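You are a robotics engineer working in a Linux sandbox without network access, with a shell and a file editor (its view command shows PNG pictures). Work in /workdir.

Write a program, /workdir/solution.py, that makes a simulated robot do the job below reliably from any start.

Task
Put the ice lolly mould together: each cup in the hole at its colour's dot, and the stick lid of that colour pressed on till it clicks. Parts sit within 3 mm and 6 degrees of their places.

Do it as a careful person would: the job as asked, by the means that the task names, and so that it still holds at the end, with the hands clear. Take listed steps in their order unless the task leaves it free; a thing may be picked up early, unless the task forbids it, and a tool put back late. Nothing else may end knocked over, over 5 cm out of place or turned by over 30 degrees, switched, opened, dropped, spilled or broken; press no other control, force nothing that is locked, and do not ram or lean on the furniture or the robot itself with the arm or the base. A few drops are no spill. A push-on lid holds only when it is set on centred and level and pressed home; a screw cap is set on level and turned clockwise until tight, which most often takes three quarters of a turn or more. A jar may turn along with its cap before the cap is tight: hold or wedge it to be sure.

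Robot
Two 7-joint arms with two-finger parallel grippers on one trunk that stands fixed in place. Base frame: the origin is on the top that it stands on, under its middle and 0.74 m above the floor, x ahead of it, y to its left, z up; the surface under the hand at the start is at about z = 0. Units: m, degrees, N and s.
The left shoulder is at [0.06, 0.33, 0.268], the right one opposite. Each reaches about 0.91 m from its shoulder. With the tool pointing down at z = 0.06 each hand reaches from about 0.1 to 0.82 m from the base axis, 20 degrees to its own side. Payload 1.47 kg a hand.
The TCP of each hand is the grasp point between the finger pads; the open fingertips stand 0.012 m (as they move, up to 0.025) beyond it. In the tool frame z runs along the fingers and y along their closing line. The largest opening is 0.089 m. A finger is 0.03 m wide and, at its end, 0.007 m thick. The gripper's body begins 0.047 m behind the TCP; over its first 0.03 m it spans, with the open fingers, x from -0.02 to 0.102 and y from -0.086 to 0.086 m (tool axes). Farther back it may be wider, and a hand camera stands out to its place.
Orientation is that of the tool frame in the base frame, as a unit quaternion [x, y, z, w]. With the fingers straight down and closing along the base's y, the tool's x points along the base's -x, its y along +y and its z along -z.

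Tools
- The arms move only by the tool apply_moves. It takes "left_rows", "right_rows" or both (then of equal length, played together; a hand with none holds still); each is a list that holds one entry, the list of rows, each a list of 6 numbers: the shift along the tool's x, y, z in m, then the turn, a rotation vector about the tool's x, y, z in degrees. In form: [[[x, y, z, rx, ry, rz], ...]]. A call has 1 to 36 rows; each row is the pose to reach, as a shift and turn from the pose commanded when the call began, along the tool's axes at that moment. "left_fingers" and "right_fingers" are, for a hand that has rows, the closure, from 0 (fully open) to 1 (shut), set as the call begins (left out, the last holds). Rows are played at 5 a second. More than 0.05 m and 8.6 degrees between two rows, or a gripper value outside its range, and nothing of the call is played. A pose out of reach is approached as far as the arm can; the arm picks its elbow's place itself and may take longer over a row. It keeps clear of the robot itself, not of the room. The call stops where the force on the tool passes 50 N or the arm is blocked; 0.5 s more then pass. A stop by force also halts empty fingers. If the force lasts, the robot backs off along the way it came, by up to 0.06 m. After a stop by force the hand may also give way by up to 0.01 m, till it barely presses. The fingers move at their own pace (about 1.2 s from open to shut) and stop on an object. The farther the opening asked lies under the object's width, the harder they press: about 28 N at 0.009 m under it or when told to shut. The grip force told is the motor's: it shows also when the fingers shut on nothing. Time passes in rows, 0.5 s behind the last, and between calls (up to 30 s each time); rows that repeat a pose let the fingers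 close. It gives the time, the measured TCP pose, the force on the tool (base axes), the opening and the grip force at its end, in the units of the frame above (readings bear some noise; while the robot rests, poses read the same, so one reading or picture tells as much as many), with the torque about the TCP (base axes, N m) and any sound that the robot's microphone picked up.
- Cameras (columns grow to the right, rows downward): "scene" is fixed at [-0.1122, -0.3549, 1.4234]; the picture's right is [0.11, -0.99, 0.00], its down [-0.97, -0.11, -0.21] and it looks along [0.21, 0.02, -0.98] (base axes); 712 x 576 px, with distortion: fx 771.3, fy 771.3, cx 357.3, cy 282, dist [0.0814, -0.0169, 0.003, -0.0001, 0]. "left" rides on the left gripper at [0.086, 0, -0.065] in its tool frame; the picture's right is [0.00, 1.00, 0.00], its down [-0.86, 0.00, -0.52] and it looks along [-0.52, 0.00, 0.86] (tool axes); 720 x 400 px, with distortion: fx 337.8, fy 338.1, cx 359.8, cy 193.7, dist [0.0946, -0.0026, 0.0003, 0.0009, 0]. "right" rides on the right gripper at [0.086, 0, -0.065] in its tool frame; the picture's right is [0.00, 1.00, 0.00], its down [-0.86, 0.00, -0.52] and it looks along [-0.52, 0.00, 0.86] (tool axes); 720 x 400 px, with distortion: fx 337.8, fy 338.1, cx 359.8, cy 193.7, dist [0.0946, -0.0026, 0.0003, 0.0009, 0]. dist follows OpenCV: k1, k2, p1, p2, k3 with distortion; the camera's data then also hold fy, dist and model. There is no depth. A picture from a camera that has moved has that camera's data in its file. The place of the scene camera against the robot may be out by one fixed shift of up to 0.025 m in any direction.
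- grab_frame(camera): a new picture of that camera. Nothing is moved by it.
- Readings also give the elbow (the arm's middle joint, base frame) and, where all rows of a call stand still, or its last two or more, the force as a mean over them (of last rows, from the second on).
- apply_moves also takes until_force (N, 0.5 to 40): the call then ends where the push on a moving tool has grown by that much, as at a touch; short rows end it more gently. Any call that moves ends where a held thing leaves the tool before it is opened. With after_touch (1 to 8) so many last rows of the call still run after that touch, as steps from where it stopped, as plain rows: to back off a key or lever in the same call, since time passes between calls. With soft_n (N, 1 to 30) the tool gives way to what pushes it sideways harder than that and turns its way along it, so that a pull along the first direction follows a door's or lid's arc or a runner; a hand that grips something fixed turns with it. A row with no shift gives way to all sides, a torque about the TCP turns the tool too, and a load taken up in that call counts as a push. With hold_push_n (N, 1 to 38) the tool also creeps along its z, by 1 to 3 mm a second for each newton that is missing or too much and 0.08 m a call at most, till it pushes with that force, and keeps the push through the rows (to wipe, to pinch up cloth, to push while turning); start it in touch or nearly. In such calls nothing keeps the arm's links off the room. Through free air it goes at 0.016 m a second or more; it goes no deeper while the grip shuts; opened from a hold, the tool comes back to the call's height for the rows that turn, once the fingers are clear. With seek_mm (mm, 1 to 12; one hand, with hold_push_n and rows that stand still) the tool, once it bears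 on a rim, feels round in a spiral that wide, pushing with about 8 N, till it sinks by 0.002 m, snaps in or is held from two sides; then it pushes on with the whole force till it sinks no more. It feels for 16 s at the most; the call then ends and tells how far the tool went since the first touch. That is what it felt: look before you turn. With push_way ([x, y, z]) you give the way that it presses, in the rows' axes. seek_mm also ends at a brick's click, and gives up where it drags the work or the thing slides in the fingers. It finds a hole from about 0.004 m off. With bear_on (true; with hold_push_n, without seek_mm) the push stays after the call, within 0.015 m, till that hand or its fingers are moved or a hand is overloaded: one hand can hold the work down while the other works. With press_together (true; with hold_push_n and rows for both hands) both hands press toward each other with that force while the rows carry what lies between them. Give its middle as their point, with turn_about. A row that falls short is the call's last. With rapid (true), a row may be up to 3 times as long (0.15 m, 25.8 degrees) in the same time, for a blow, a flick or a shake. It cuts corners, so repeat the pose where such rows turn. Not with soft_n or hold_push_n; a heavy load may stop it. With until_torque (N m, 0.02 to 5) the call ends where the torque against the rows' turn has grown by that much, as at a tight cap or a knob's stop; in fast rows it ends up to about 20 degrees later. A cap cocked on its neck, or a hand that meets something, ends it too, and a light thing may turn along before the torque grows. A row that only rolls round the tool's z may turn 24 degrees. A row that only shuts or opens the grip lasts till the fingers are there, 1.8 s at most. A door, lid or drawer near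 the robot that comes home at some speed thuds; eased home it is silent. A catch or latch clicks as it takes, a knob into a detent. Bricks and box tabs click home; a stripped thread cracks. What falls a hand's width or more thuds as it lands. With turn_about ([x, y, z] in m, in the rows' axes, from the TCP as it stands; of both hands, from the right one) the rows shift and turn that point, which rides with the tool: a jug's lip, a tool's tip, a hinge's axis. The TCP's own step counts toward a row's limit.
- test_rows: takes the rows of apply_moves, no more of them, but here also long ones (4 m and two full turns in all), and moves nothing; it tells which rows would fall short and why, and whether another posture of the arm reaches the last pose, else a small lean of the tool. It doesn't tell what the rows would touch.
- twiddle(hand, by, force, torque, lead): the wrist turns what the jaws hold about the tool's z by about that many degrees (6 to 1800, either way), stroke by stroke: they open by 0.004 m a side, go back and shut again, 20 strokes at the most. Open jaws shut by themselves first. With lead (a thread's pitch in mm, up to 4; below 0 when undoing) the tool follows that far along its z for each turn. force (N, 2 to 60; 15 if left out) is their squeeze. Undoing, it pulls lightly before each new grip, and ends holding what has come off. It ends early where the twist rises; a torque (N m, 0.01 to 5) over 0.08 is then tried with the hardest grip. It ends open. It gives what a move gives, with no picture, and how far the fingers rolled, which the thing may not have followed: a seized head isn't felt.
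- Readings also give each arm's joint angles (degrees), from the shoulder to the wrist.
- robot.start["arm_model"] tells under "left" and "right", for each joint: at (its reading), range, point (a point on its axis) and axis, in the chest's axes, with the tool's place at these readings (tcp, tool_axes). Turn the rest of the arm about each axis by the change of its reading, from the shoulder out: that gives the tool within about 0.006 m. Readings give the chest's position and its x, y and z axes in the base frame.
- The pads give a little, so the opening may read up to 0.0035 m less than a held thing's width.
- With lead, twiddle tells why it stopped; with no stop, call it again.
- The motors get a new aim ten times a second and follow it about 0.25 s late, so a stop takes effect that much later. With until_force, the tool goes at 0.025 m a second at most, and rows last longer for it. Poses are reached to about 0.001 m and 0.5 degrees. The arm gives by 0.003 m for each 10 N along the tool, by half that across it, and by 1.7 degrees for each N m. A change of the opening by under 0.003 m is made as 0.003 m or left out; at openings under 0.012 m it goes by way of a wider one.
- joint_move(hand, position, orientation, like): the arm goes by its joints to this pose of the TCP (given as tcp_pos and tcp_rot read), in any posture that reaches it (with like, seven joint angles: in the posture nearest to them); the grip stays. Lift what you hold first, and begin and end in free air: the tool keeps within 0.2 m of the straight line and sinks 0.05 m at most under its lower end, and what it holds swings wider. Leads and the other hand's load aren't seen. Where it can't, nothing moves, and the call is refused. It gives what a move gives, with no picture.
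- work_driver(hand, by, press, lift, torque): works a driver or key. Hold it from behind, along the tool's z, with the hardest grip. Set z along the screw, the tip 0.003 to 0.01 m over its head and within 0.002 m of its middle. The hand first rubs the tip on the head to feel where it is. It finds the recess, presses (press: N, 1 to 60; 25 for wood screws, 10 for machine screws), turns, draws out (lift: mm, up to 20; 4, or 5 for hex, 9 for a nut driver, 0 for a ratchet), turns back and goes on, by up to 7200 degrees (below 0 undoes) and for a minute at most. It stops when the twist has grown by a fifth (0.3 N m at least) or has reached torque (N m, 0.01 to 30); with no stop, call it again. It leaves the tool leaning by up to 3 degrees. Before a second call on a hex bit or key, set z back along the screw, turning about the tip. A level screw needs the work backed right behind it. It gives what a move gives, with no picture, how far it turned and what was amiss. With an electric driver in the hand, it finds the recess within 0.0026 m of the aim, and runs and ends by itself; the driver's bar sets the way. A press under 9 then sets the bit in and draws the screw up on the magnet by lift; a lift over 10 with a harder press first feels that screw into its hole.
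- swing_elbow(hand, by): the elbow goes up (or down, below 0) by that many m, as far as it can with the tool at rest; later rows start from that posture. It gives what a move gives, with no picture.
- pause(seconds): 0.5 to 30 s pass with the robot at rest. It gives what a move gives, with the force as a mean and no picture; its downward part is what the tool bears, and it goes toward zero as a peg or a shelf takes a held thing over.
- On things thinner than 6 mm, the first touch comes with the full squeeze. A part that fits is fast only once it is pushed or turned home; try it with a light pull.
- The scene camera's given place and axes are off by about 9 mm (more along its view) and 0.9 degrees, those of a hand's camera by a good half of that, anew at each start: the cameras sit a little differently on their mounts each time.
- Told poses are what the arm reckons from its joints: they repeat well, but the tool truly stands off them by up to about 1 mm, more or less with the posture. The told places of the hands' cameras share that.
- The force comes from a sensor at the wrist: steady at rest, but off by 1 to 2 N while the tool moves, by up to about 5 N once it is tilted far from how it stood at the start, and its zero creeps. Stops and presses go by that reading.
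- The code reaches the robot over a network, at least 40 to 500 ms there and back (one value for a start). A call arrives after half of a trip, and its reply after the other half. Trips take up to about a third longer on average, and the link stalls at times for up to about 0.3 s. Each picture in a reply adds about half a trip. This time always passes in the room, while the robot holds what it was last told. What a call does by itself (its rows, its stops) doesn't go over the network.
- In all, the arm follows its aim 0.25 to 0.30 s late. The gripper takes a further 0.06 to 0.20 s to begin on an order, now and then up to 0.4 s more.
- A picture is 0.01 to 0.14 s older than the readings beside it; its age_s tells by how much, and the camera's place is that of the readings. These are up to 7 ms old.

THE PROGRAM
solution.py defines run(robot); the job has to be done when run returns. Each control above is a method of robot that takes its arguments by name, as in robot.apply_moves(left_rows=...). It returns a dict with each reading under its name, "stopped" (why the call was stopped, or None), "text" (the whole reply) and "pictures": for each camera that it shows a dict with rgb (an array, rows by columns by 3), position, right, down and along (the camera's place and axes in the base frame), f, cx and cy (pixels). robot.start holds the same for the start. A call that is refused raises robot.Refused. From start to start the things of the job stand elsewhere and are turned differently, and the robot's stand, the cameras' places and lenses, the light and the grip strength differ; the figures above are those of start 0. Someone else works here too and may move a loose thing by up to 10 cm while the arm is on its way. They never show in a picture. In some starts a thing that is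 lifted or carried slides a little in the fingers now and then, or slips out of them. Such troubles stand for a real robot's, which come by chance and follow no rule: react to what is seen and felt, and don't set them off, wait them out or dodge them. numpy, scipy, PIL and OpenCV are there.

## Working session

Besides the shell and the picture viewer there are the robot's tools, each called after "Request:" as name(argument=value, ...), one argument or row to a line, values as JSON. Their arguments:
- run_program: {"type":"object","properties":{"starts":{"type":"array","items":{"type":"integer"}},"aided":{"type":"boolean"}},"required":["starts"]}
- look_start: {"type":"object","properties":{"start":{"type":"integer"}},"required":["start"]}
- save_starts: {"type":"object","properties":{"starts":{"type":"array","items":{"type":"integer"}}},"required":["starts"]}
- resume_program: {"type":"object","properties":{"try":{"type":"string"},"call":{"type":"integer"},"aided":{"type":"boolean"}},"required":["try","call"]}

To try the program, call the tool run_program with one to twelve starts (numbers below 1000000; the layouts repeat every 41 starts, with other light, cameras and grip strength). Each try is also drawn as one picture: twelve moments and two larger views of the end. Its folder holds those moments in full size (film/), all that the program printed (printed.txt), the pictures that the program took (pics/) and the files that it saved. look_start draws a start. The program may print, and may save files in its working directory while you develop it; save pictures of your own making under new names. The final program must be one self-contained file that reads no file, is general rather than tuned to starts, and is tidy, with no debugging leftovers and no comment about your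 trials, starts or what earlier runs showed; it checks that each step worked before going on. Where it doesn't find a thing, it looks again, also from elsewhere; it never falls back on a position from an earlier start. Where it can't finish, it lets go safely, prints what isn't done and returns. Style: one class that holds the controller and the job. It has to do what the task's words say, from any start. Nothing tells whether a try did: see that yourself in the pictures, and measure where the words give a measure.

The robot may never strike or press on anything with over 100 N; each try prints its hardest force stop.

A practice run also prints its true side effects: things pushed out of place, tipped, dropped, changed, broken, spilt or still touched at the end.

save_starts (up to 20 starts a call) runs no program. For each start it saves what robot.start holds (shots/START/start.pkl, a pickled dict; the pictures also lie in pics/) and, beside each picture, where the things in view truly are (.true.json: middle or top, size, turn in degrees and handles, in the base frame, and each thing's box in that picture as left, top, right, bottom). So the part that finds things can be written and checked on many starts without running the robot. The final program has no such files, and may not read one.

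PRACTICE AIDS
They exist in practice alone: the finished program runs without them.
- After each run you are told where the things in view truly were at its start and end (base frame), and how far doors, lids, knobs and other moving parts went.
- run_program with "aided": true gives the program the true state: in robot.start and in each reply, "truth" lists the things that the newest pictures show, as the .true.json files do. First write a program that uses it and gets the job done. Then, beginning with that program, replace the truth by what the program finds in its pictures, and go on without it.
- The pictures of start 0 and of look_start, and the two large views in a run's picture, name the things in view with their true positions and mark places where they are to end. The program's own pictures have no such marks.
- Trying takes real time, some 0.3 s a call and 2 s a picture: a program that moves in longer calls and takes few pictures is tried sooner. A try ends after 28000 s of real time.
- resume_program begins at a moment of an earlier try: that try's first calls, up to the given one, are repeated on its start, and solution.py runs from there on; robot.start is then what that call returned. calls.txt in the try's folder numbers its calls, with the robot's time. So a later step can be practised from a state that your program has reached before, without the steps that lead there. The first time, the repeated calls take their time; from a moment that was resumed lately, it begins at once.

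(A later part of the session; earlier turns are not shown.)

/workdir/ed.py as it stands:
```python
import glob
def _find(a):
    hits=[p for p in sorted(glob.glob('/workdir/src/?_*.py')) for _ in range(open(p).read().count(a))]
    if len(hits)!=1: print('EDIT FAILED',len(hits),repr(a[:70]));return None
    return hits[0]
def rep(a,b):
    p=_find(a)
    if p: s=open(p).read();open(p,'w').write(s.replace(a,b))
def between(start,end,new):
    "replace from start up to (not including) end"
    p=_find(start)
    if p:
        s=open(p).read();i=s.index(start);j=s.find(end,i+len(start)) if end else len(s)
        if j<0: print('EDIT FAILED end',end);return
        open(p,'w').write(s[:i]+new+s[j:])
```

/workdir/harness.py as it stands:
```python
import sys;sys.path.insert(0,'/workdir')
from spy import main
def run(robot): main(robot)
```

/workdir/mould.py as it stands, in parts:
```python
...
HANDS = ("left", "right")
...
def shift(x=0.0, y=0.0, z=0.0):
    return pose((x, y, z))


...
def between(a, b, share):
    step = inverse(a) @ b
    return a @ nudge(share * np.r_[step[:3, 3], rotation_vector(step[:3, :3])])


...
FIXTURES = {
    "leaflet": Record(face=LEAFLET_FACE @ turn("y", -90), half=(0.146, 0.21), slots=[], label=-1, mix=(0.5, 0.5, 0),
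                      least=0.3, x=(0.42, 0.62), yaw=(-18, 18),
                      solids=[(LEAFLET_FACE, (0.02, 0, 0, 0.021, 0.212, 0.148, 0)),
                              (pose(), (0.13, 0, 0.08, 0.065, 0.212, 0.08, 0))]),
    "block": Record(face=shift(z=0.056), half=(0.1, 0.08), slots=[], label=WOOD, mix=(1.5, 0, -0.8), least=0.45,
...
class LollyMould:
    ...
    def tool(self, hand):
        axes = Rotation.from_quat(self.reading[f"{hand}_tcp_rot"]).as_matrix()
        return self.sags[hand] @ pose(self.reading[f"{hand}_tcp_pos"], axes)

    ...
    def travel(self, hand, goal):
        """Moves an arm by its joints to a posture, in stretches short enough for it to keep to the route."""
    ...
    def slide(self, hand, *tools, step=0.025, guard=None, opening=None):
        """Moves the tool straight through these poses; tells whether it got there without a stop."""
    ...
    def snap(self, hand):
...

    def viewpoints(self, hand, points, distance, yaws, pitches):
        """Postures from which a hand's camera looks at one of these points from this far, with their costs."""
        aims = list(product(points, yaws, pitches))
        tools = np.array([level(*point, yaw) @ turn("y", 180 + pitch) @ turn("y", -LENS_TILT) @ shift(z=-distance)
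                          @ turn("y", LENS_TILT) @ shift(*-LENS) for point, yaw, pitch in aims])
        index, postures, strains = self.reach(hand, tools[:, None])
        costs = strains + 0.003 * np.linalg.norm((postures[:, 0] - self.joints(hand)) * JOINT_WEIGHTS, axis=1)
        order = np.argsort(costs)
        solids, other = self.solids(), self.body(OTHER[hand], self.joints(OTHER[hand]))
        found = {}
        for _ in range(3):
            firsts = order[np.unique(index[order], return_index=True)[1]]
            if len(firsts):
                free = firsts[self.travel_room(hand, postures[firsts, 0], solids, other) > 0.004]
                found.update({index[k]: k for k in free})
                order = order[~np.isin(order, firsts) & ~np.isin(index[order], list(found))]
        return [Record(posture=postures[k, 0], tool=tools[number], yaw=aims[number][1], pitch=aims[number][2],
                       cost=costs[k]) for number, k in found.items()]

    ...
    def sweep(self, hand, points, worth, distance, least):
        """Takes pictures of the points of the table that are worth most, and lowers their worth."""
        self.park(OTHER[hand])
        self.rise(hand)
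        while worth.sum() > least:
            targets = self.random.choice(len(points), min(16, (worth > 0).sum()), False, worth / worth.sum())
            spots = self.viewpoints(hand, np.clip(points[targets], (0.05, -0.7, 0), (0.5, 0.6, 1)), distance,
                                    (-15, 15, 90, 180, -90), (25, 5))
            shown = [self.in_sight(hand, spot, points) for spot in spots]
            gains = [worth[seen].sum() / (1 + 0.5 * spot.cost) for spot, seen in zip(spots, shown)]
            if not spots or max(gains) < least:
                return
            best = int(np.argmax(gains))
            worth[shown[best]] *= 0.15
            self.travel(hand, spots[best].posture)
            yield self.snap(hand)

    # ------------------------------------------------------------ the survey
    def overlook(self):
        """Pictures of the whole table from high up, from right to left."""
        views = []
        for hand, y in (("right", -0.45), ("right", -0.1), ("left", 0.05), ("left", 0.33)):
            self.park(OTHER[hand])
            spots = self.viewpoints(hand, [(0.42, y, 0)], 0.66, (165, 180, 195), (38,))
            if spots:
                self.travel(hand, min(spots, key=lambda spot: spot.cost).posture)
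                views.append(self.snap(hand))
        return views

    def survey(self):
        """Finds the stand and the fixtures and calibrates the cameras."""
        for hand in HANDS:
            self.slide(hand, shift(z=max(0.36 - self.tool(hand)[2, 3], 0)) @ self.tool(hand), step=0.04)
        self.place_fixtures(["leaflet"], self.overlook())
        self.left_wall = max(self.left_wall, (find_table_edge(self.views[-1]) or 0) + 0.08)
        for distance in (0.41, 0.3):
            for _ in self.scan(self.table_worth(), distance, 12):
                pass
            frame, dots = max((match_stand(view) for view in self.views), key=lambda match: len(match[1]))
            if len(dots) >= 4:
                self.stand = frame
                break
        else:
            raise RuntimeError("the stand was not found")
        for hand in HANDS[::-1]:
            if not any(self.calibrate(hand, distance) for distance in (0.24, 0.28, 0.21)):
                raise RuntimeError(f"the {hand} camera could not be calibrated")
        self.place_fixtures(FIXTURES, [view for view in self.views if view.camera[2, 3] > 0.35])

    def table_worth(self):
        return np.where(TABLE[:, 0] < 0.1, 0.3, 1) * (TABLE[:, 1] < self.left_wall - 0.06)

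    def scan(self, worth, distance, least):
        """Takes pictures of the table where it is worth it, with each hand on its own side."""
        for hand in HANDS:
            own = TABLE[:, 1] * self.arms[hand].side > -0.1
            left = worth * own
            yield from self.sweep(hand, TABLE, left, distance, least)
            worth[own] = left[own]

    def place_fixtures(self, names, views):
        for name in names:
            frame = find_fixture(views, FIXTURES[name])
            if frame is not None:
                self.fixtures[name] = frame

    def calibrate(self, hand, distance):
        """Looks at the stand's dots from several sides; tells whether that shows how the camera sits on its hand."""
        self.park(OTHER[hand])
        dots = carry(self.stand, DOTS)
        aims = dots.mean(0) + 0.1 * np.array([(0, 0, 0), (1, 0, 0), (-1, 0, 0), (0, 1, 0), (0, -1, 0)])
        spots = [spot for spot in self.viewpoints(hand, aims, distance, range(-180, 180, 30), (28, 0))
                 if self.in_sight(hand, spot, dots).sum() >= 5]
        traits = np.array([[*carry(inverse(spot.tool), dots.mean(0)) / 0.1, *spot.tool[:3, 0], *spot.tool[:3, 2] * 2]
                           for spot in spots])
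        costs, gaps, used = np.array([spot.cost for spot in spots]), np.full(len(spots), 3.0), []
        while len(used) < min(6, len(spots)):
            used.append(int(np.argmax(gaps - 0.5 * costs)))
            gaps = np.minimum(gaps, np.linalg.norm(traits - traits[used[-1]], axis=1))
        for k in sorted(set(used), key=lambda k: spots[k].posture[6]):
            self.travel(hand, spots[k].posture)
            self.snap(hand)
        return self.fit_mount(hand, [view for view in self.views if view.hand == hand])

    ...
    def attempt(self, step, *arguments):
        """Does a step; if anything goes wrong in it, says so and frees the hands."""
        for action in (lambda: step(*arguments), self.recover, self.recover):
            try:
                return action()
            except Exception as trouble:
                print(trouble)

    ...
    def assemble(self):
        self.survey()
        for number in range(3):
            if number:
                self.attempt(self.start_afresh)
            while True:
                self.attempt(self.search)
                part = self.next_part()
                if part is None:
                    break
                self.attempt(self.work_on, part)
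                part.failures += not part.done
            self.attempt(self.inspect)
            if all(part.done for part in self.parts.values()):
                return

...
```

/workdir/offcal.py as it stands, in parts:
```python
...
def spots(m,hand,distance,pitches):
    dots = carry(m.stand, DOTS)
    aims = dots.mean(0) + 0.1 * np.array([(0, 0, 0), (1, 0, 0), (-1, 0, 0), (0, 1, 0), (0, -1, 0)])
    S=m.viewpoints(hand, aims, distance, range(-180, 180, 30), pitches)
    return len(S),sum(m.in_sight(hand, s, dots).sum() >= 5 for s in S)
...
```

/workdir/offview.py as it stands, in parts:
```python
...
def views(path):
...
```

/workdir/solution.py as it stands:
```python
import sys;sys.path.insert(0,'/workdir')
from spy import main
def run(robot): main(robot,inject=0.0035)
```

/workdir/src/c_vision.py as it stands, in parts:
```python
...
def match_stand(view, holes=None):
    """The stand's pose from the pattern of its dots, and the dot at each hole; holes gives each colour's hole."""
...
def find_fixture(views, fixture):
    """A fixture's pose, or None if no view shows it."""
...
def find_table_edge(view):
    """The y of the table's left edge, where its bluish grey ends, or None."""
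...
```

```bash
cd /workdir && cat > /tmp/e1.py <<'EOF'
from ed import *
rep('''    def viewpoints(self, hand, points, distance, yaws, pitches):''','''    def visit(self, hand, spot):
        """Takes a picture from a viewpoint or, if the way there is barred, from where the hand has got to."""
        self.attempt(self.travel, hand, spot.posture)
        return self.snap(hand)

    def viewpoints(self, hand, points, distance, yaws, pitches):''')
rep('''            self.travel(hand, spots[best].posture)
            yield self.snap(hand)
''','''            yield self.visit(hand, spots[best])
''')
rep('''                self.travel(hand, min(spots, key=lambda spot: spot.cost).posture)
                views.append(self.snap(hand))
''','''                views.append(self.visit(hand, min(spots, key=lambda spot: spot.cost)))
''')
rep('''            self.travel(hand, spots[k].posture)
            self.snap(hand)
''','''            self.visit(hand, spots[k])
''')
between('''    def survey(self):''','''    def table_worth''','''    def survey(self):
        """Finds the stand and the fixtures and calibrates the cameras; tells whether that worked."""
        for hand in HANDS:
            self.slide(hand, shift(z=max(0.36 - self.tool(hand)[2, 3], 0)) @ self.tool(hand), step=0.04)
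        self.place_fixtures(["leaflet"], self.overlook())
        self.left_wall = max(self.left_wall, (find_table_edge(self.views[-1]) or 0) + 0.08)
        for distance in (0.41, 0.3):
            for _ in self.scan(self.table_worth(), distance, 12):
                pass
            frame, dots = max((match_stand(view) for view in self.views), key=lambda match: len(match[1]))
            if len(dots) >= 4:
                self.stand = frame
                break
        else:
            raise RuntimeError("the stand was not found")
        self.place_fixtures({"leaflet"} - set(self.fixtures), self.views)
        for hand in HANDS[::-1]:
            if not any(self.calibrate(hand, distance) for distance in (0.24, 0.28, 0.21, 0.33)):
                raise RuntimeError(f"the {hand} camera could not be calibrated")
        self.place_fixtures(FIXTURES, self.views)
        return True

''')
rep('''            frame = find_fixture(views, FIXTURES[name])
''','''            frame = find_fixture([view for view in views if view.camera[2, 3] > 0.35], FIXTURES[name])
''')
rep('''        self.survey()
        for number in range(3):''','''        if not any(self.attempt(self.survey) for _ in range(3)):
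            return
        for number in range(3):''')
EOF
PYTHONPATH=. python /tmp/e1.py && python build.py && awk 'length>120' mould.py; cp harness.py solution.py; cat src/c_vision.py
```

```text
# ---------------------------------------------------------------- pictures

def balance(rgb):
    """The picture without its colour cast, which is taken from the grey things in it."""
    image = rgb.astype(np.float32)
    sample = image[::4, ::4].reshape(-1, 3)
    gain = np.ones(3, np.float32)
    for limit in (0.35, 0.2, 0.12):
        tones = sample * gain
        grey = (tones.max(1) > 50) & (sample.max(1) < 240) & (np.ptp(tones, axis=1) < limit * tones.max(1))
        if grey.sum() > 100:
            gain = 1 / np.median(sample[grey] / sample[grey].mean(1, keepdims=True), axis=0)
    return image * gain


def classify(image):
    """For each pixel the index of its colour, WOOD, or -1."""
    hue, purity, value = cv2.split(cv2.cvtColor(cv2.GaussianBlur(image, (0, 0), 0.7), cv2.COLOR_RGB2HSV))
    hue = (hue + 30) % 360 - 30
    chroma = purity * value
    vivid = chroma > np.select([hue < 70, hue < 170], [0.36 * value + 14, 0.14 * value + 8], 0.22 * value + 12)
    labels = np.full(hue.shape, -1, np.int8)
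    labels[(hue > 29) & (hue < 44) & (chroma > 0.2 * value + 14)] = WOOD
    rules = {"red": (hue > -20) & (hue < 12),
             "orange": (hue >= 12) & (hue < 31.5) & (purity > 0.36 + 0.04 * np.clip(hue - 24, 0, 8)),
             "yellow": (hue < 62) & ((hue > 42.5) & (purity > 0.5) | (hue > 33) & (purity > 0.94)),
             "green": (hue > 85) & (hue < 150),
             "blue": (hue > 198) & (hue < 242),
             "purple": (hue > 255) & (hue < 315)}
    for name, rule in rules.items():
        labels[rule & vivid] = COLOURS.index(name)
    # The shaded inside of an orange or yellow cup looks redder than its outside.
    for name, shade in (("orange", "red"), ("yellow", "orange")):
        own = (labels == COLOURS.index(name)).astype(np.uint8)
        outlines = cv2.findContours(own, cv2.RETR_EXTERNAL, cv2.CHAIN_APPROX_SIMPLE)[0]
        filled = cv2.drawContours(own, outlines, -1, 1, -1) > 0
        labels[filled & np.isin(labels, (COLOURS.index(shade), WOOD)) & (purity > 0.85)] = COLOURS.index(name)
    return labels


def project(view, points):
    """The pixels of points in the base frame; far outside the picture for those behind the camera."""
    local = (np.asarray(points) - view.camera[:3, 3]) @ view.camera[:3, :3]
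    depth = np.maximum(local[..., 2], 1e-4)
    x, y = local[..., 0] / depth, local[..., 1] / depth
    k1, k2, p1, p2, k3 = view.dist
    r2 = np.minimum(x * x + y * y, 2.5)
    gain = 1 + r2 * (k1 + r2 * (k2 + r2 * k3))
    pixels = np.stack([x * gain + 2 * p1 * x * y + p2 * (r2 + 2 * x * x),
                       y * gain + 2 * p2 * x * y + p1 * (r2 + 2 * y * y)], axis=-1)
    pixels = np.clip(pixels * view.focal + view.middle, -3000, 3000)
    return np.where(local[..., 2:] > 0.005, pixels, -3000.0)


def rays(view, pixels):
    """Unit directions in the base frame through these pixels."""
    matrix = np.array([[view.focal[0], 0, view.middle[0]], [0, view.focal[1], view.middle[1]], [0, 0, 1]])
    flat = cv2.undistortPoints(np.array(pixels, float).reshape(-1, 1, 2), matrix, view.dist).reshape(-1, 2)
    ways = np.c_[flat, np.ones(len(flat))] @ view.camera[:3, :3].T
    return ways / np.linalg.norm(ways, axis=1, keepdims=True)


def on_plane(view, pixels, height):
    ways = rays(view, pixels)
    return view.camera[:3, 3] + ways * ((height - view.camera[2, 3]) / np.minimum(ways[:, 2:], -1e-3))


def lookup(image, pixels, outside):
    columns, rows = np.rint(pixels[..., 0]).astype(int), np.rint(pixels[..., 1]).astype(int)
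    within = (columns >= 0) & (columns < image.shape[1]) & (rows >= 0) & (rows < image.shape[0])
    values = image[np.where(within, rows, 0), np.where(within, columns, 0)]
    values[~within] = outside
    return values


def interpolate(image, pixels):
    pixels = pixels.astype(np.float32)
    return cv2.remap(image, pixels[..., 0], pixels[..., 1], cv2.INTER_LINEAR, borderMode=cv2.BORDER_REPLICATE)


def outline(view, solids, frame, spacing):
    """Points along the outline of a group of convex solids: in its own frame, as pixels, and their normals."""
    hulls = []
    for corners in solids:
        pixels = project(view, carry(frame, corners))
        order = cv2.convexHull(pixels.astype(np.float32), returnPoints=False).ravel()
        sides = pixels[np.roll(order, -1)] - pixels[order]
        lengths = np.linalg.norm(sides, axis=1) + 1e-9
        hulls.append((corners[order], pixels[order], sides, lengths, sides[:, ::-1] * (1, -1) / lengths[:, None]))
    found = []
    for k, (corners, pixels, sides, lengths, normals) in enumerate(hulls):
        ends = np.cumsum(lengths)
        marks = np.arange(spacing / 2, ends[-1], max(spacing, ends[-1] / 150))
        side = np.searchsorted(ends, marks)
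        share = (1 - (ends[side] - marks) / lengths[side])[:, None]
        at = pixels[side] + share * sides[side]
        free = np.ones(len(at), bool)
        for j, (_, others, _, _, facing) in enumerate(hulls):
            if j != k:
                free &= ((at + 2 * normals[side]) @ facing.T - (others * facing).sum(1)).max(1) > 1.0
        points = corners[side] + share * (np.roll(corners, -1, axis=0)[side] - corners[side])
        found.append(np.c_[points, normals[side]][free])
    found = np.vstack(found)
    return found[:, :3], project(view, carry(frame, found[:, :3])), found[:, 3:]


def edge_offsets(view, colour, pixels, normals, reach):
    """How far along each normal a colour ends, to a fraction of a pixel, and how far to trust that."""
    steps = np.arange(-reach - 3, reach + 3.1, 0.5)
    track = pixels[:, None] + steps[:, None] * normals[:, None]
    labels = lookup(view.labels, track, -2)
    own = labels == colour
    ends = own[:, 5:-7] & own[:, 6:-6] & ~own[:, 7:-5] & ~own[:, 8:-4] & ~own[:, 10:-2]
    distance = np.where(ends, np.abs(steps[6:-6]), np.inf)
    index = distance.argmin(1) + 6
    rows = np.arange(len(pixels))
    window = interpolate(view.image, track)[rows[:, None], index[:, None] + np.arange(-5, 6)].astype(float)
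    window -= 0.7 * window.mean(2, keepdims=True)
    contrast = window[:, 0] - window[:, -1]
    share = ((window - window[:, -1:]) * contrast[:, None]).sum(2) / ((contrast ** 2).sum(1, keepdims=True) + 1e-6)
    offsets = steps[index] - 2.75 + 0.5 * np.clip(share, 0, 1).sum(1)
    beyond = labels[rows, index + 4]
    trust = np.isfinite(distance.min(1)) * np.where((beyond >= 0) & (beyond < WOOD), 0.4, 1.0) * (beyond != -2)
    return offsets, trust * (np.linalg.norm(contrast, axis=1) > 10)


def patches(view, colour, least):
    """The connected patches of a colour, each as its pixels."""
    count, numbers, stats, _ = cv2.connectedComponentsWithStats((view.labels == colour).astype(np.uint8))
    for k in range(1, count):
        left, top, columns, rows, area = stats[k]
        if area >= least:
            yield np.argwhere(numbers[top:top + rows, left:left + columns] == k)[:, ::-1] + (left, top)


def pixel_area(view, pixel, height):
    """The area that one pixel covers on a level plane."""
    corner, across, down = on_plane(view, pixel + np.array([(0, 0), (1, 0), (0, 1)]), height)
    return abs(np.cross(across - corner, down - corner)[2])


def find_dots(view):
    """The colours and pixels of all small round patches that could be the stand's dots."""
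    found = []
    for colour in range(len(COLOURS)):
        for pixels in patches(view, colour, 8):
            (left, top), (right, bottom) = pixels.min(0) - 3, pixels.max(0) + 4
            if min(left, top) < 0 or bottom > view.labels.shape[0] or right > view.labels.shape[1]:
                continue
            area = pixel_area(view, pixels.mean(0), PLATE) / DOT_AREA
            if not 0.25 < area * len(pixels) < 1.8:
                continue
            window = view.image[top:bottom, left:right]
            tint = window - window.mean(2, keepdims=True)
            rim = np.median(np.vstack([tint[0], tint[-1], tint[:, 0], tint[:, -1]]), axis=0)
            own = np.zeros(tint.shape[:2], np.uint8)
            own[pixels[:, 1] - top, pixels[:, 0] - left] = 1
            strength = (tint - rim) @ (tint[own > 0].mean(0) - rim)
            share = np.clip(strength / np.percentile(strength[own > 0], 70) - 0.15, 0, 0.7) / 0.7
            share *= cv2.dilate(own, np.ones((5, 5), np.uint8))
            moments = cv2.moments(share.astype(np.float32))
            if moments["m00"] > 0:
                middle = np.array([moments["m10"], moments["m01"]]) / moments["m00"] + (left, top)
                spread = np.linalg.eigvalsh(np.cov(on_plane(view, pixels, PLATE)[:, :2].T))
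                found.append(Record(colour=colour, pixel=middle, size=area * moments["m00"],
                                    whole=0.72 < area * moments["m00"] < 1.35 and spread[0] > 0.55 * spread[1]))
    return [dot for dot in found if 0.4 < dot.size < 1.7]


def align(model, points):
    """The level pose that lays the model's points on these."""
    a, b = (model - model.mean(0))[:, :2] @ (1, 1j), (points - points.mean(0))[:, :2] @ (1, 1j)
    frame = turn("z", np.degrees(np.angle(np.vdot(a, b))))
    return shift(*(points.mean(0) - carry(frame, model.mean(0)))[:2]) @ frame


def match_stand(view, holes=None):
    """The stand's pose from the pattern of its dots, and the dot at each hole; holes gives each colour's hole."""
    dots = view.dots
    if len(dots) < 2:
        return None, {}
    points = on_plane(view, [dot.pixel for dot in dots], PLATE)
    allowed = np.array([[holes is None or holes[dot.colour] == hole for dot in dots] for hole in range(len(DOTS))])
    best = np.inf, None, {}
    for (i, j), (a, b) in product(combinations(range(len(dots)), 2), permutations(range(len(DOTS)), 2)):
        if allowed[a, i] and allowed[b, j] and dots[i].colour != dots[j].colour and abs(
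                np.linalg.norm(points[i] - points[j]) / np.linalg.norm(DOTS[a] - DOTS[b]) - 1) < 0.07:
            frame = align(DOTS[[a, b]], points[[i, j]])
            gaps = np.where(allowed, np.linalg.norm(carry(frame, DOTS)[:, None] - points, axis=2), np.inf)
            pairs = {hole: k for hole, k in enumerate(gaps.argmin(1)) if gaps[hole, k] < 0.008}
            misfit = np.minimum(gaps.min(1), 0.016).sum()
            if len({dots[k].colour for k in pairs.values()}) == len(pairs) > 1 and misfit < best[0]:
                frame = align(DOTS[list(pairs)], points[list(pairs.values())])
                best = misfit, frame, {hole: dots[k] for hole, k in pairs.items()}
    return best[1:]


def face_scores(views, images, fixture, places, gap):
    """How well a fixture's face stands out at each of these places (x, y, heading), in each view."""
    steps = np.linspace(-0.85, 0.85, 6)
    rim = np.array([point for step, side in product(steps, (-1, 1)) for point in ((step, side, 0), (side, step, 0))])
    pairs = [(point * (*fixture.half, 0) - gap * np.trunc(point), point * (*fixture.half, 0) + gap * np.trunc(point))
             for point in rim] + [((x + side, y, 0), (x, y, 0)) for x, y in fixture.slots for side in (-0.022, 0.022)]
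    points = carry(fixture.face, pairs)
    spin = np.exp(1j * np.radians(places[:, 2]))[:, None, None]
    flat = (points[..., :2] @ (1, 1j)) * spin + (places[:, :2] @ (1, 1j))[:, None, None]
    points = np.stack([flat.real, flat.imag, np.broadcast_to(points[..., 2], flat.shape)], axis=-1)
    scores = []
    for view, image in zip(views, images):
        pixels = project(view, points)
        values = lookup(image, pixels, np.nan)
        fitting = lookup(view.labels, pixels[:, :, 0], -2) == fixture.label
        scores.append(np.nan_to_num(np.clip((values[..., 0] - values[..., 1]) / 0.2, -1, fitting)).mean(1))
    return np.array(scores)


def find_fixture(views, fixture):
    """A fixture's pose, or None if no view shows it."""
    def prepared(blur):
        for view in views:
            image = cv2.GaussianBlur(np.log(view.image + 8) @ np.float32(fixture.mix), (0, 0), blur)
            foreign = (view.labels >= 0) & (view.labels != fixture.label)
            dark = cv2.erode((view.image.max(2) < 0.3 * np.median(view.image)).astype(np.uint8), np.ones((5, 5)))
            yield np.where(foreign | (cv2.dilate(dark, np.ones((11, 11))) > 0), np.nan, image)

    grid = np.array(list(product(np.arange(*fixture.x, 0.014), np.arange(-0.7, 0.7, 0.014))))
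    turns = [np.c_[grid, np.full(len(grid), yaw)] for yaw in range(fixture.yaw[0], fixture.yaw[1] + 1, 6)]
    images = list(prepared(1.5))
    places = np.vstack(turns)
    scores = np.concatenate([face_scores(views, images, fixture, chunk, 0.011).sum(0) for chunk in turns])
    images = list(prepared(0.8))
    offsets = np.array(list(product(range(-3, 4), repeat=3)))
    found = []
    for _ in range(5):
        place = places[scores.argmax()]
        scores[np.linalg.norm((places - place) * (1, 1, 0.002), axis=1) < 0.035] = -np.inf
        for gap in (0.009, 0.005, 0.003):
            close = place + offsets * (0.4 * gap, 0.4 * gap, 150 * gap)
            fine = face_scores(views, images, fixture, close, gap)
            weights = np.exp(20 * (fine.sum(0) - fine.sum(0).max()))
            place = weights @ close / weights.sum()
        found.append((fine.sum(0).max(), fine.max(), level(*place[:2], 0, place[2])))
    _, best, frame = max(found, key=lambda entry: entry[0])
    return frame if best > fixture.least else None


def find_table_edge(view):
    """The y of the table's left edge, where its bluish grey ends, or None."""
    x, y = np.meshgrid(np.arange(0.1, 0.68, 0.004), np.arange(0.3, 1.0, 0.004), indexing="ij")
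    tones = np.log(cv2.GaussianBlur(view.image, (0, 0), 1.5) + 8)
    blueness = lookup(tones[..., 2] - tones[..., 0], project(view, np.stack([x, y, 0 * x], axis=-1)), np.nan)
    steps = np.clip(np.nan_to_num(blueness[:, :-6] - blueness[:, 6:]), -0.2, 0.2)
    profile = np.percentile(cv2.blur(steps, (5, 9)), 40, axis=0)
    return y[0, profile.argmax() + 3] if profile.max() > 0.04 else None


def hidden(view, part, points, solids):
    """Which points of a part a view can't show, for the robot, its other loads or these solids."""
    loads = [view.parts[key] for key in view.loads if key != (part.kind, part.colour)]
    return blocked(view.camera[:3, 3], points, np.vstack([view.screens, solids, *loads]))


def merged(view, part, points):
    """Which points of a part a view shows against the other part of its colour."""
    eye, mate = view.camera[:3, 3], view.parts.get(("cup" if part.kind == "lid" else "lid", part.colour))
    if mate is None:
        return np.zeros(len(points), bool)
    return blocked(eye, eye + 8 * (points - eye), swollen(mate, 0.0025))


def evidence(views, part, points, solids):
    """For each point, in how many views it has the part's colour, and in how many nothing is there."""
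    hits, misses = np.zeros((2, len(points)))
    for view in views:
        labels = lookup(view.labels, project(view, points), -2)
        shown = np.isin(labels, (part.colour, -1, WOOD))
        if shown.any():
            shown[shown] = ~hidden(view, part, points[shown], solids)
        hits += shown & (labels == part.colour)
        misses += shown & (labels != part.colour)
    return hits, misses


def find_seeds(views, part, solids, prints):
    """Places where the views agree on something of a part's colour, best first; prints are boxes to leave out."""
    heights = np.arange(0.008, 0.125, 0.006)[:, None]
    lines = []
    for view in views:
        for pixels in patches(view, part.colour, 25):
            middle = pixels[np.linalg.norm(pixels - pixels.mean(0), axis=1).argmin()]
            line = on_plane(view, [middle], heights)
            if (-0.15 < line[4, 0] < 0.72 and abs(line[4, 1]) < 0.95
                    and 1.4e-4 < len(pixels) * pixel_area(view, middle, 0.04) < 0.02
                    and not blocked(view.camera[:3, 3], line[4:5], prints)[0]):
                lines.append(line)
    if not lines:
        return []
    hits, misses = evidence(views, part, np.vstack(lines), solids)
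    scores = (hits - misses).reshape(len(lines), -1) - np.abs(heights.T - 0.04)
    seeds = []
    for k in np.argsort(-scores.max(1)):
        seed = lines[k][scores[k].argmax()]
        if scores[k].max() > 0.5 and all(np.linalg.norm((seed - other)[:2]) > 0.04 for other in seeds):
            seeds.append(seed)
    return seeds


def guess_poses(views, part, solids, origin, frames, spans):
    """Tries these poses, shifted within spans along the origin's axes; gives those that best fill the part's colour."""
    size = 0.004
    offsets = np.array(list(product(*[range(-round(span / size), round(span / size) + 1) for span in spans])))
    cells = np.rint(carry_all(frames, part.shape.filling) / size).astype(int)
    low = cells.min((0, 1)) + offsets.min(0)
    counts = cells.max((0, 1)) + offsets.max(0) + 1 - low
    strides = np.array([counts[1] * counts[2], counts[2], 1])
    numbers = ((cells - low) @ strides).astype(np.int32)[:, None] + (offsets @ strides).astype(np.int32)[:, None]
    grid = np.indices(counts).reshape(3, -1).T + low
    used = np.bincount(numbers.ravel(), minlength=len(grid)) > 0
    hits, misses = evidence(views, part, carry(origin, grid[used] * size), solids)
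    values = np.zeros(len(grid), np.float32)
    values[used] = np.maximum((hits - 2 * misses) / (hits + misses + 0.5), -0.7)
    scores = values[numbers].mean(2)
    guesses = []
    for k in np.argsort(-scores.max(1)):
        guess = origin @ shift(*offsets[scores[k].argmax()] * size) @ frames[k]
        if len(guesses) == 6 or scores[k].max() < max(0.55 * scores.max(), 0.04):
            break
        if all(apart(twin(guess, other), other)[1] > 35 for other in guesses):
            guesses.append(guess)
    return guesses


def trace(view, part, frame, solids, reach, slip):
    """A part's outline, as far as a view that is out by slip shows it, and the edges found within reach of it."""
    middle = carry(frame, part.shape.middle)
    scale = view.focal[0] / np.linalg.norm(middle - view.camera[:3, 3])
    if (np.abs(project(view, middle) - view.middle) > view.middle + 0.07 * scale).any():
        return None
    points, pixels, normals = outline(view, part.shape.solids, frame, 0.002 * scale)
    shown = (np.isin(lookup(view.labels, pixels + slip - 2 * normals, -2), (part.colour, -1, WOOD))
             & (lookup(view.labels, pixels + slip + 3 * normals, -2) != -2))
    if shown.any():
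        placed = carry(frame, points[shown])
        shown[shown] = ~(hidden(view, part, placed, solids) | merged(view, part, placed))
    if shown.sum() < 12:
        return None
    offsets, trust = edge_offsets(view, part.colour, pixels[shown] + slip, normals[shown], int(reach * scale) + 2)
    return Record(points=points[shown], pixels=pixels[shown], normals=normals[shown], scale=scale, trust=trust,
                  offsets=offsets + normals[shown] @ slip,
                  close=(trust > 0) & (np.abs(offsets) < 0.8 + 0.0008 * scale))


def fit_part(views, part, frame, solids, spreads, pivot=None, anchor=None):
    """Fits a part's outline to the views, of which the last counts most.

    The pose is expected near the anchor, within spreads (metres and degrees) along and about the pivot's axes.
    Gives the pose, how many points of its outline are in sight, and the share of them that lie on an edge.
    """
    anchor = frame if anchor is None else anchor
    pivot = shift(*carry(frame, part.shape.middle)) if pivot is None else pivot
    spreads = np.r_[spreads[:3], np.radians(spreads[3:])]
    probes = np.array([pivot @ nudge(step) @ inverse(pivot) for step in 1e-4 * np.eye(6)])
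    slips = np.zeros((len(views), 3))
    reach = 0.008
    for _ in range(14):
        away = inverse(pivot) @ frame @ inverse(anchor) @ pivot
        matrix = np.diag(spreads ** -2.0)
        vector = -matrix @ np.r_[away[:3, 3], rotation_vector(away[:3, :3])]
        seen = []
        for k, view in enumerate(views):
            edges = trace(view, part, frame, solids, reach + 0.001, slips[k, :2])
            if edges:
                moved = project(view, carry_all(probes, carry(frame, edges.points))) - edges.pixels
                slope = (moved * edges.normals).sum(2).T / 1e-4
                # Each view may be out by a small shift, and its edges by a common bias.
                extra = np.c_[edges.normals, np.ones(len(slope))]
                play = 0.5 if view is views[-1] else 1.3 + 0.0005 * edges.scale
                noise = 0.3 + 0.0002 * edges.scale
                errors = (edges.offsets - extra @ slips[k]) / (noise + 0.3 * reach * edges.scale)
                weights = 0.3 * edges.trust / (noise * (1 + errors ** 2)) ** 2
                spare = np.linalg.solve(extra.T * weights @ extra + np.diag(np.array([play, play, 0.3]) ** -2.0),
                                        extra.T * weights)
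                matrix += slope.T * weights @ (slope - extra @ (spare @ slope))
                vector += slope.T * weights @ (edges.offsets - extra @ (spare @ edges.offsets))
                seen.append((k, edges, slope, spare))
        step = np.linalg.solve(matrix, vector)
        frame = pivot @ nudge(step) @ inverse(pivot) @ frame
        for k, edges, slope, spare in seen:
            slips[k] = spare @ (edges.offsets - slope @ step)
        if np.linalg.norm(step * (1, 1, 1, 0.04, 0.04, 0.03)) < 0.15 * reach:
            reach /= 2
            if reach < 0.0015:
                break
    close = np.concatenate([[]] + [edges.close for _, edges, _, _ in seen])
    return Record(kind=part.kind, pose=frame, middle=carry(frame, part.shape.middle), views=views,
                  count=len(close), share=close.sum() / (len(close) + 5))


def merit(fit):
    return fit.count * (fit.share - 0.55)


def fit_at(views, part, seed, solids, resting):
    """The best fit of a part near a seed, from poses at rest or else from any pose; None if nothing fits."""
    near = [view for view in views if evidence([view], part, seed[None], solids)[0][0]]
    near = sorted(near, key=lambda view: -np.linalg.norm(view.camera[:3, 3] - seed))[-5:]
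    if resting:
        frames = part.shape.resting
        frames = frames[np.abs(carry_all(frames, part.shape.middle[None])[:, 0, 2] - seed[2]) < 0.05]
        guesses = guess_poses(near, part, solids, shift(*seed[:2]), frames, (0.04, 0.04, 0))
    else:
        guesses = guess_poses(near, part, solids, shift(*seed), part.shape.leaning, (0.012, 0.012, 0.012))
    fits = [fit_part(near, part, guess, solids, (0.01, 0.01, 0.004 if resting else 0.01, 12, 12, 20))
            for guess in guesses]
    return max((fit for fit in fits if merit(fit) > 8 and fit.share > 0.62), key=merit, default=None)


def find_parts(views, parts, solids, prints):
    """The best fit of each of these parts of one colour anywhere in the views, by kind."""
    found = {}
    for resting, seed in product((True, False), find_seeds(views, parts[0], solids, prints)[:7]):
        sure = [fit for fit in found.values() if fit.share > (0.85 if resting else 0.72) and merit(fit) > 20]
        if len(sure) < len(parts) and all(np.linalg.norm(fit.middle - seed) > 0.045 for fit in sure):
            fits = [fit for part in parts if (fit := fit_at(views, part, seed, solids, resting))]
            for fit in sorted(fits, key=merit, reverse=True):
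                rivals = [other for other in found.values()
                          if other.kind == fit.kind or np.linalg.norm(other.middle - fit.middle) < 0.03]
                if all(merit(other) < merit(fit) for other in rivals):
                    found = {other.kind: other for other in found.values() if not any(other is r for r in rivals)}
                    found[fit.kind] = fit
    return found
```

Request:
run_program(
  starts=[15,22,23,24,25,26],
  aided=true,
)

```text
start 15: the program ran to its end; ended at 814 s after 476 calls; force stops 0; side effects: none; picture: runs/023_start15/film.png
truly, at the start (base frame, m): lolly stand middle [0.408, -0.242, 0.033], turned 0.0 degrees; red lolly cup middle [0.236, -0.229, 0.043], turned 142.0 degrees; yellow lolly cup middle [0.127, -0.004, 0.043], turned 15.0 degrees; blue lolly cup middle [0.41, 0.063, 0.048], turned -90.0 degrees; green lolly cup middle [0.447, -0.088, 0.043], turned -99.0 degrees; purple lolly cup middle [0.34, 0.063, 0.048], turned -90.0 degrees; orange lolly cup middle [0.27, -0.023, 0.048], turned -90.0 degrees; red stick lid middle [0.424, -0.376, 0.02], turned 145.0 degrees; yellow stick lid middle [0.206, -0.76, 0.03], turned 95.0 degrees; blue stick lid middle [0.147, -0.532, 0.054], turned -100.0 degrees; green stick lid middle [0.161, -0.447, 0.054], turned -100.0 degrees; purple stick lid middle [0.513, -0.579, 0.02], turned 51.0 degrees; orange stick lid middle [0.23, -0.459, 0.054], turned -100.0 degrees; leaflet middle [0.646, -0.184, 0.133], turned -94.0 degrees; cup drainer middle [0.34, 0.02, 0.012], turned -90.0 degrees; stick block middle [0.223, -0.501, 0.028], turned -100.0 degrees
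truly, at the end (base frame, m): lolly stand middle [0.408, -0.242, 0.033], turned 0.0 degrees; red lolly cup middle [0.34, -0.211, 0.054], turned -179.0 degrees; yellow lolly cup middle [0.408, -0.211, 0.054], turned -179.0 degrees; blue lolly cup middle [0.475, -0.212, 0.054], turned -178.0 degrees; green lolly cup middle [0.339, -0.274, 0.054], turned -180.0 degrees; purple lolly cup middle [0.408, -0.273, 0.054], turned 2.0 degrees; orange lolly cup middle [0.475, -0.274, 0.054], turned 180.0 degrees; red stick lid middle [0.34, -0.211, 0.087], turned -178.0 degrees; yellow stick lid middle [0.408, -0.211, 0.087], turned -180.0 degrees; blue stick lid middle [0.475, -0.212, 0.087], turned -177.0 degrees; green stick lid middle [0.339, -0.274, 0.087], turned 1.0 degrees; purple stick lid middle [0.408, -0.273, 0.087], turned 1.0 degrees; orange stick lid middle [0.475, -0.274, 0.087], turned 1.0 degrees
The mould is put together.
real 1123 (robot 944) sim 814 calls 476

start 22: the program ran to its end; ended at 940 s after 519 calls; force stops 0; side effects: none; picture: runs/023_start22/film.png
truly, at the start (base frame, m): lolly stand middle [0.271, 0.001, 0.033], turned -33.0 degrees; red lolly cup middle [0.362, 0.171, 0.048], turned -90.0 degrees; yellow lolly cup middle [0.168, 0.278, 0.043], turned -11.0 degrees; blue lolly cup middle [0.395, 0.354, 0.043], turned -113.0 degrees; green lolly cup middle [0.432, 0.17, 0.048], turned -90.0 degrees; purple lolly cup middle [0.287, 0.348, 0.043], turned -78.0 degrees; orange lolly cup middle [0.096, 0.132, 0.043], turned -117.0 degrees; red stick lid middle [0.459, -0.213, 0.054], turned -80.0 degrees; yellow stick lid middle [0.405, -0.31, 0.054], turned -80.0 degrees; blue stick lid middle [0.205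, -0.458, 0.02], turned -8.0 degrees; green stick lid middle [0.225, -0.195, 0.02], turned -2.0 degrees; purple stick lid middle [0.461, -0.428, 0.02], turned -102.0 degrees; orange stick lid middle [0.388, -0.177, 0.053], turned -67.0 degrees; stick block middle [0.398, -0.267, 0.028], turned -80.0 degrees; cup drainer middle [0.362, 0.214, 0.012], turned -90.0 degrees; leaflet middle [0.649, -0.02, 0.133], turned -95.0 degrees
truly, at the end (base frame, m): lolly stand middle [0.271, 0.001, 0.033], turned -33.0 degrees; red lolly cup middle [0.231, 0.063, 0.054], turned 147.0 degrees; yellow lolly cup middle [0.288, 0.026, 0.054], turned 147.0 degrees; blue lolly cup middle [0.345, -0.009, 0.054], turned -36.0 degrees; green lolly cup middle [0.197, 0.012, 0.054], turned 146.0 degrees; purple lolly cup middle [0.254, -0.024, 0.054], turned 145.0 degrees; orange lolly cup middle [0.31, -0.062, 0.054], turned 146.0 degrees; red stick lid middle [0.231, 0.063, 0.087], turned -33.0 degrees; yellow stick lid middle [0.288, 0.026, 0.087], turned 147.0 degrees; blue stick lid middle [0.345, -0.009, 0.087], turned -36.0 degrees; green stick lid middle [0.197, 0.012, 0.087], turned -35.0 degrees; purple stick lid middle [0.254, -0.024, 0.087], turned -35.0 degrees; orange stick lid middle [0.31, -0.062, 0.087], turned -35.0 degrees
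The mould is put together.
real 1260 (robot 1096) sim 940 calls 519

start 23: the program ran to its end; ended at 960 s after 485 calls; force stops 0; side effects: none; picture: runs/023_start23/film.png
truly, at the start (base frame, m): lolly stand middle [0.347, -0.009, 0.033], turned 174.0 degrees; red lolly cup middle [0.369, 0.153, 0.048], turned -80.0 degrees; yellow lolly cup middle [0.196, 0.343, 0.043], turned 53.0 degrees; blue lolly cup middle [0.54, 0.248, 0.043], turned 174.0 degrees; green lolly cup middle [0.438, 0.165, 0.048], turned -80.0 degrees; purple lolly cup middle [0.313, 0.356, 0.043], turned 17.0 degrees; orange lolly cup middle [0.16, 0.171, 0.043], turned -160.0 degrees; red stick lid middle [0.474, -0.163, 0.02], turned 11.0 degrees; yellow stick lid middle [0.303, -0.377, 0.054], turned -102.0 degrees; blue stick lid middle [0.235, -0.362, 0.054], turned -102.0 degrees; green stick lid middle [0.215, -0.284, 0.054], turned 59.0 degrees; purple stick lid middle [0.493, -0.327, 0.02], turned 28.0 degrees; orange stick lid middle [0.294, -0.145, 0.02], turned 81.0 degrees; stick block middle [0.312, -0.335, 0.028], turned -102.0 degrees; cup drainer middle [0.362, 0.195, 0.012], turned -80.0 degrees; leaflet middle [0.632, -0.008, 0.133], turned -88.0 degrees
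truly, at the end (base frame, m): lolly stand middle [0.347, -0.008, 0.033], turned 174.0 degrees; red lolly cup middle [0.411, -0.048, 0.054], turned 174.0 degrees; yellow lolly cup middle [0.343, -0.04, 0.054], turned -7.0 degrees; blue lolly cup middle [0.276, -0.033, 0.054], turned 173.0 degrees; green lolly cup middle [0.418, 0.016, 0.054], turned 174.0 degrees; purple lolly cup middle [0.35, 0.023, 0.054], turned 173.0 degrees; orange lolly cup middle [0.282, 0.028, 0.054], turned 174.0 degrees; red stick lid middle [0.411, -0.048, 0.087], turned 174.0 degrees; yellow stick lid middle [0.343, -0.04, 0.087], turned 173.0 degrees; blue stick lid middle [0.276, -0.033, 0.087], turned 174.0 degrees; green stick lid middle [0.418, 0.016, 0.087], turned -7.0 degrees; purple stick lid middle [0.35, 0.023, 0.087], turned 173.0 degrees; orange stick lid middle [0.282, 0.028, 0.087], turned 173.0 degrees
The mould is put together.
real 1298 (robot 1122) sim 959 calls 485

start 24: the program ran to its end; ended at 796 s after 486 calls; force stops 0; side effects: none; picture: runs/023_start24/film.png
truly, at the start (base frame, m): lolly stand middle [0.252, -0.058, 0.033], turned 180.0 degrees; red lolly cup middle [0.295, 0.079, 0.043], turned -145.0 degrees; yellow lolly cup middle [0.217, 0.275, 0.048], turned -94.0 degrees; blue lolly cup middle [0.473, 0.263, 0.043], turned -158.0 degrees; green lolly cup middle [0.434, 0.137, 0.043], turned 154.0 degrees; purple lolly cup middle [0.287, 0.271, 0.048], turned -94.0 degrees; orange lolly cup middle [0.17, 0.061, 0.043], turned 125.0 degrees; red stick lid middle [0.428, -0.257, 0.02], turned -93.0 degrees; yellow stick lid middle [0.268, -0.308, 0.054], turned -84.0 degrees; blue stick lid middle [0.235,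 -0.476, 0.02], turned 47.0 degrees; green stick lid middle [0.189, -0.231, 0.054], turned -84.0 degrees; purple stick lid middle [0.5, -0.421, 0.02], turned 39.0 degrees; orange stick lid middle [0.259, -0.223, 0.054], turned -84.0 degrees; stick block middle [0.263, -0.266, 0.028], turned -84.0 degrees; leaflet middle [0.601, -0.052, 0.133], turned -93.0 degrees; cup drainer middle [0.284, 0.228, 0.012], turned -94.0 degrees
truly, at the end (base frame, m): lolly stand middle [0.252, -0.058, 0.033], turned 180.0 degrees; red lolly cup middle [0.319, -0.091, 0.054], turned 180.0 degrees; yellow lolly cup middle [0.251, -0.09, 0.054], turned -2.0 degrees; blue lolly cup middle [0.184, -0.088, 0.054], turned 0.0 degrees; green lolly cup middle [0.319, -0.029, 0.054], turned 180.0 degrees; purple lolly cup middle [0.251, -0.027, 0.054], turned -178.0 degrees; orange lolly cup middle [0.183, -0.026, 0.054], turned 179.0 degrees; red stick lid middle [0.319, -0.091, 0.087], turned -179.0 degrees; yellow stick lid middle [0.251, -0.09, 0.087], turned 180.0 degrees; blue stick lid middle [0.184, -0.088, 0.087], turned 179.0 degrees; green stick lid middle [0.319, -0.029, 0.087], turned -180.0 degrees; purple stick lid middle [0.251, -0.027, 0.087], turned 1.0 degrees; orange stick lid middle [0.183, -0.026, 0.087], turned -1.0 degrees
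The mould is put together.
real 1071 (robot 902) sim 796 calls 486

start 25: the program ran to its end; ended at 1385 s after 681 calls; force stops 0; side effects: none; picture: runs/023_start25/film.png
truly, at the start (base frame, m): lolly stand middle [0.263, 0.19, 0.033], turned -167.0 degrees; red lolly cup middle [0.319, 0.412, 0.048], turned -79.0 degrees; yellow lolly cup middle [0.234, 0.483, 0.048], turned -79.0 degrees; blue lolly cup middle [0.432, 0.455, 0.043], turned -58.0 degrees; green lolly cup middle [0.453, 0.181, 0.043], turned 110.0 degrees; purple lolly cup middle [0.303, 0.496, 0.048], turned -79.0 degrees; orange lolly cup middle [0.25, 0.316, 0.043], turned -171.0 degrees; red stick lid middle [0.465, 0.036, 0.02], turned 33.0 degrees; yellow stick lid middle [0.182, -0.373, 0.02], turned 105.0 degrees; blue stick lid middle [0.094, -0.17, 0.02], turned -43.0 degrees; green stick lid middle [0.106, -0.064, 0.02], turned 155.0 degrees; purple stick lid middle [0.464, -0.176, 0.02], turned 119.0 degrees; orange stick lid middle [0.335, 0.042, 0.02], turned -116.0 degrees; cup drainer middle [0.311, 0.454, 0.012], turned -79.0 degrees; leaflet middle [0.627, 0.219, 0.133], turned -89.0 degrees; stick block middle [0.239, -0.112, 0.028], turned -93.0 degrees
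truly, at the end (base frame, m): lolly stand middle [0.263, 0.19, 0.033], turned -167.0 degrees; red lolly cup middle [0.335, 0.177, 0.054], turned -167.0 degrees; yellow lolly cup middle [0.269, 0.161, 0.054], turned -167.0 degrees; blue lolly cup middle [0.203, 0.144, 0.054], turned 13.0 degrees; green lolly cup middle [0.322, 0.236, 0.054], turned -167.0 degrees; purple lolly cup middle [0.256, 0.22, 0.054], turned -168.0 degrees; orange lolly cup middle [0.19, 0.205, 0.054], turned 14.0 degrees; red stick lid middle [0.335, 0.177, 0.087], turned -166.0 degrees; yellow stick lid middle [0.269, 0.161, 0.087], turned -168.0 degrees; blue stick lid middle [0.203, 0.144, 0.087], turned -166.0 degrees; green stick lid middle [0.322, 0.236, 0.087], turned -167.0 degrees; purple stick lid middle [0.256, 0.22, 0.087], turned -168.0 degrees; orange stick lid middle [0.19, 0.205, 0.087], turned 13.0 degrees
the left hand missed the blue lid
The mould is put together.
real 1745 (robot 1560) sim 1385 calls 681

start 26: the program ran to its end; ended at 1108 s after 586 calls; force stops 0; side effects: none; picture: runs/023_start26/film.png
truly, at the start (base frame, m): lolly stand middle [0.323, 0.062, 0.033], turned -165.0 degrees; red lolly cup middle [0.34, 0.277, 0.048], turned -90.0 degrees; yellow lolly cup middle [0.149, 0.425, 0.043], turned 93.0 degrees; blue lolly cup middle [0.41, 0.363, 0.048], turned -90.0 degrees; green lolly cup middle [0.272, 0.187, 0.043], turned 168.0 degrees; purple lolly cup middle [0.366, 0.46, 0.043], turned -19.0 degrees; orange lolly cup middle [0.12, 0.17, 0.043], turned -28.0 degrees; red stick lid middle [0.452, -0.121, 0.02], turned -87.0 degrees; yellow stick lid middle [0.27, -0.271, 0.054], turned -90.0 degrees; blue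 stick lid middle [0.135, -0.443, 0.02], turned 143.0 degrees; green stick lid middle [0.299, -0.078, 0.02], turned -105.0 degrees; purple stick lid middle [0.484, -0.331, 0.02], turned -167.0 degrees; orange stick lid middle [0.27, -0.185, 0.054], turned -90.0 degrees; cup drainer middle [0.34, 0.32, 0.012], turned -90.0 degrees; stick block middle [0.27, -0.228, 0.028], turned -90.0 degrees; leaflet middle [0.638, 0.085, 0.133], turned -90.0 degrees
truly, at the end (base frame, m): lolly stand middle [0.323, 0.062, 0.033], turned -165.0 degrees; red lolly cup middle [0.397, 0.05, 0.054], turned 15.0 degrees; yellow lolly cup middle [0.331, 0.033, 0.054], turned 15.0 degrees; blue lolly cup middle [0.264, 0.016, 0.054], turned -166.0 degrees; green lolly cup middle [0.382, 0.108, 0.054], turned -165.0 degrees; purple lolly cup middle [0.315, 0.093, 0.054], turned 15.0 degrees; orange lolly cup middle [0.249, 0.076, 0.054], turned 15.0 degrees; red stick lid middle [0.397, 0.05, 0.087], turned -166.0 degrees; yellow stick lid middle [0.331, 0.033, 0.087], turned -165.0 degrees; blue stick lid middle [0.264, 0.016, 0.087], turned 14.0 degrees; green stick lid middle [0.382, 0.108, 0.087], turned -164.0 degrees; purple stick lid middle [0.315, 0.093, 0.087], turned -164.0 degrees; orange stick lid middle [0.249, 0.076, 0.087], turned -165.0 degrees
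the green cup has slipped out of the hand
The mould is put together.
real 1464 (robot 1287) sim 1108 calls 586
```

```bash
cd /workdir && cat solution.py && grep -hE 'POOR|!!|lose|recover|BUG' runs/023_start*/trace.txt runs/023_start*/printed.txt | head -30
```

```text
import sys;sys.path.insert(0,'/workdir')
from spy import main
def run(robot): main(robot)
 259  462   track_load yellow lid POOR n0 0.00 off [-0.3  0.1] ry0 e[0.2 0.7 0.1] t115/114 y-1
 475  863   track_load green lid POOR n0 0.00 off [0.9 0.5] ry0 e[-0.1  0.3  0.3] t108/107 y-0
 425  704    track_load purple lid POOR n53 0.57 off [-1.   0.2] ry0 e[-1.9 -0.6  0.3] t78/78 y-0
 272  575   !! take left blue lid stick the left hand missed the blue lid
 272  575  !! work_on blue lid the left hand missed the blue lid
 272  575  recover
 419  867    track_load red lid POOR n45 0.54 off [-0.1 -0.1] ry0 e[-1.1  0.2 -1.5] t77/77 y0
 174  355    lose green cup
 174  355   !! track_load green cup the green cup has slipped out of the hand
 174  355  !! work_on green cup the green cup has slipped out of the hand
 174  355  recover
 500  953    track_load purple lid POOR n62 0.54 off [-0.1  0. ] ry0 e[0.1 0.1 0.3] t77/78 y-1
```

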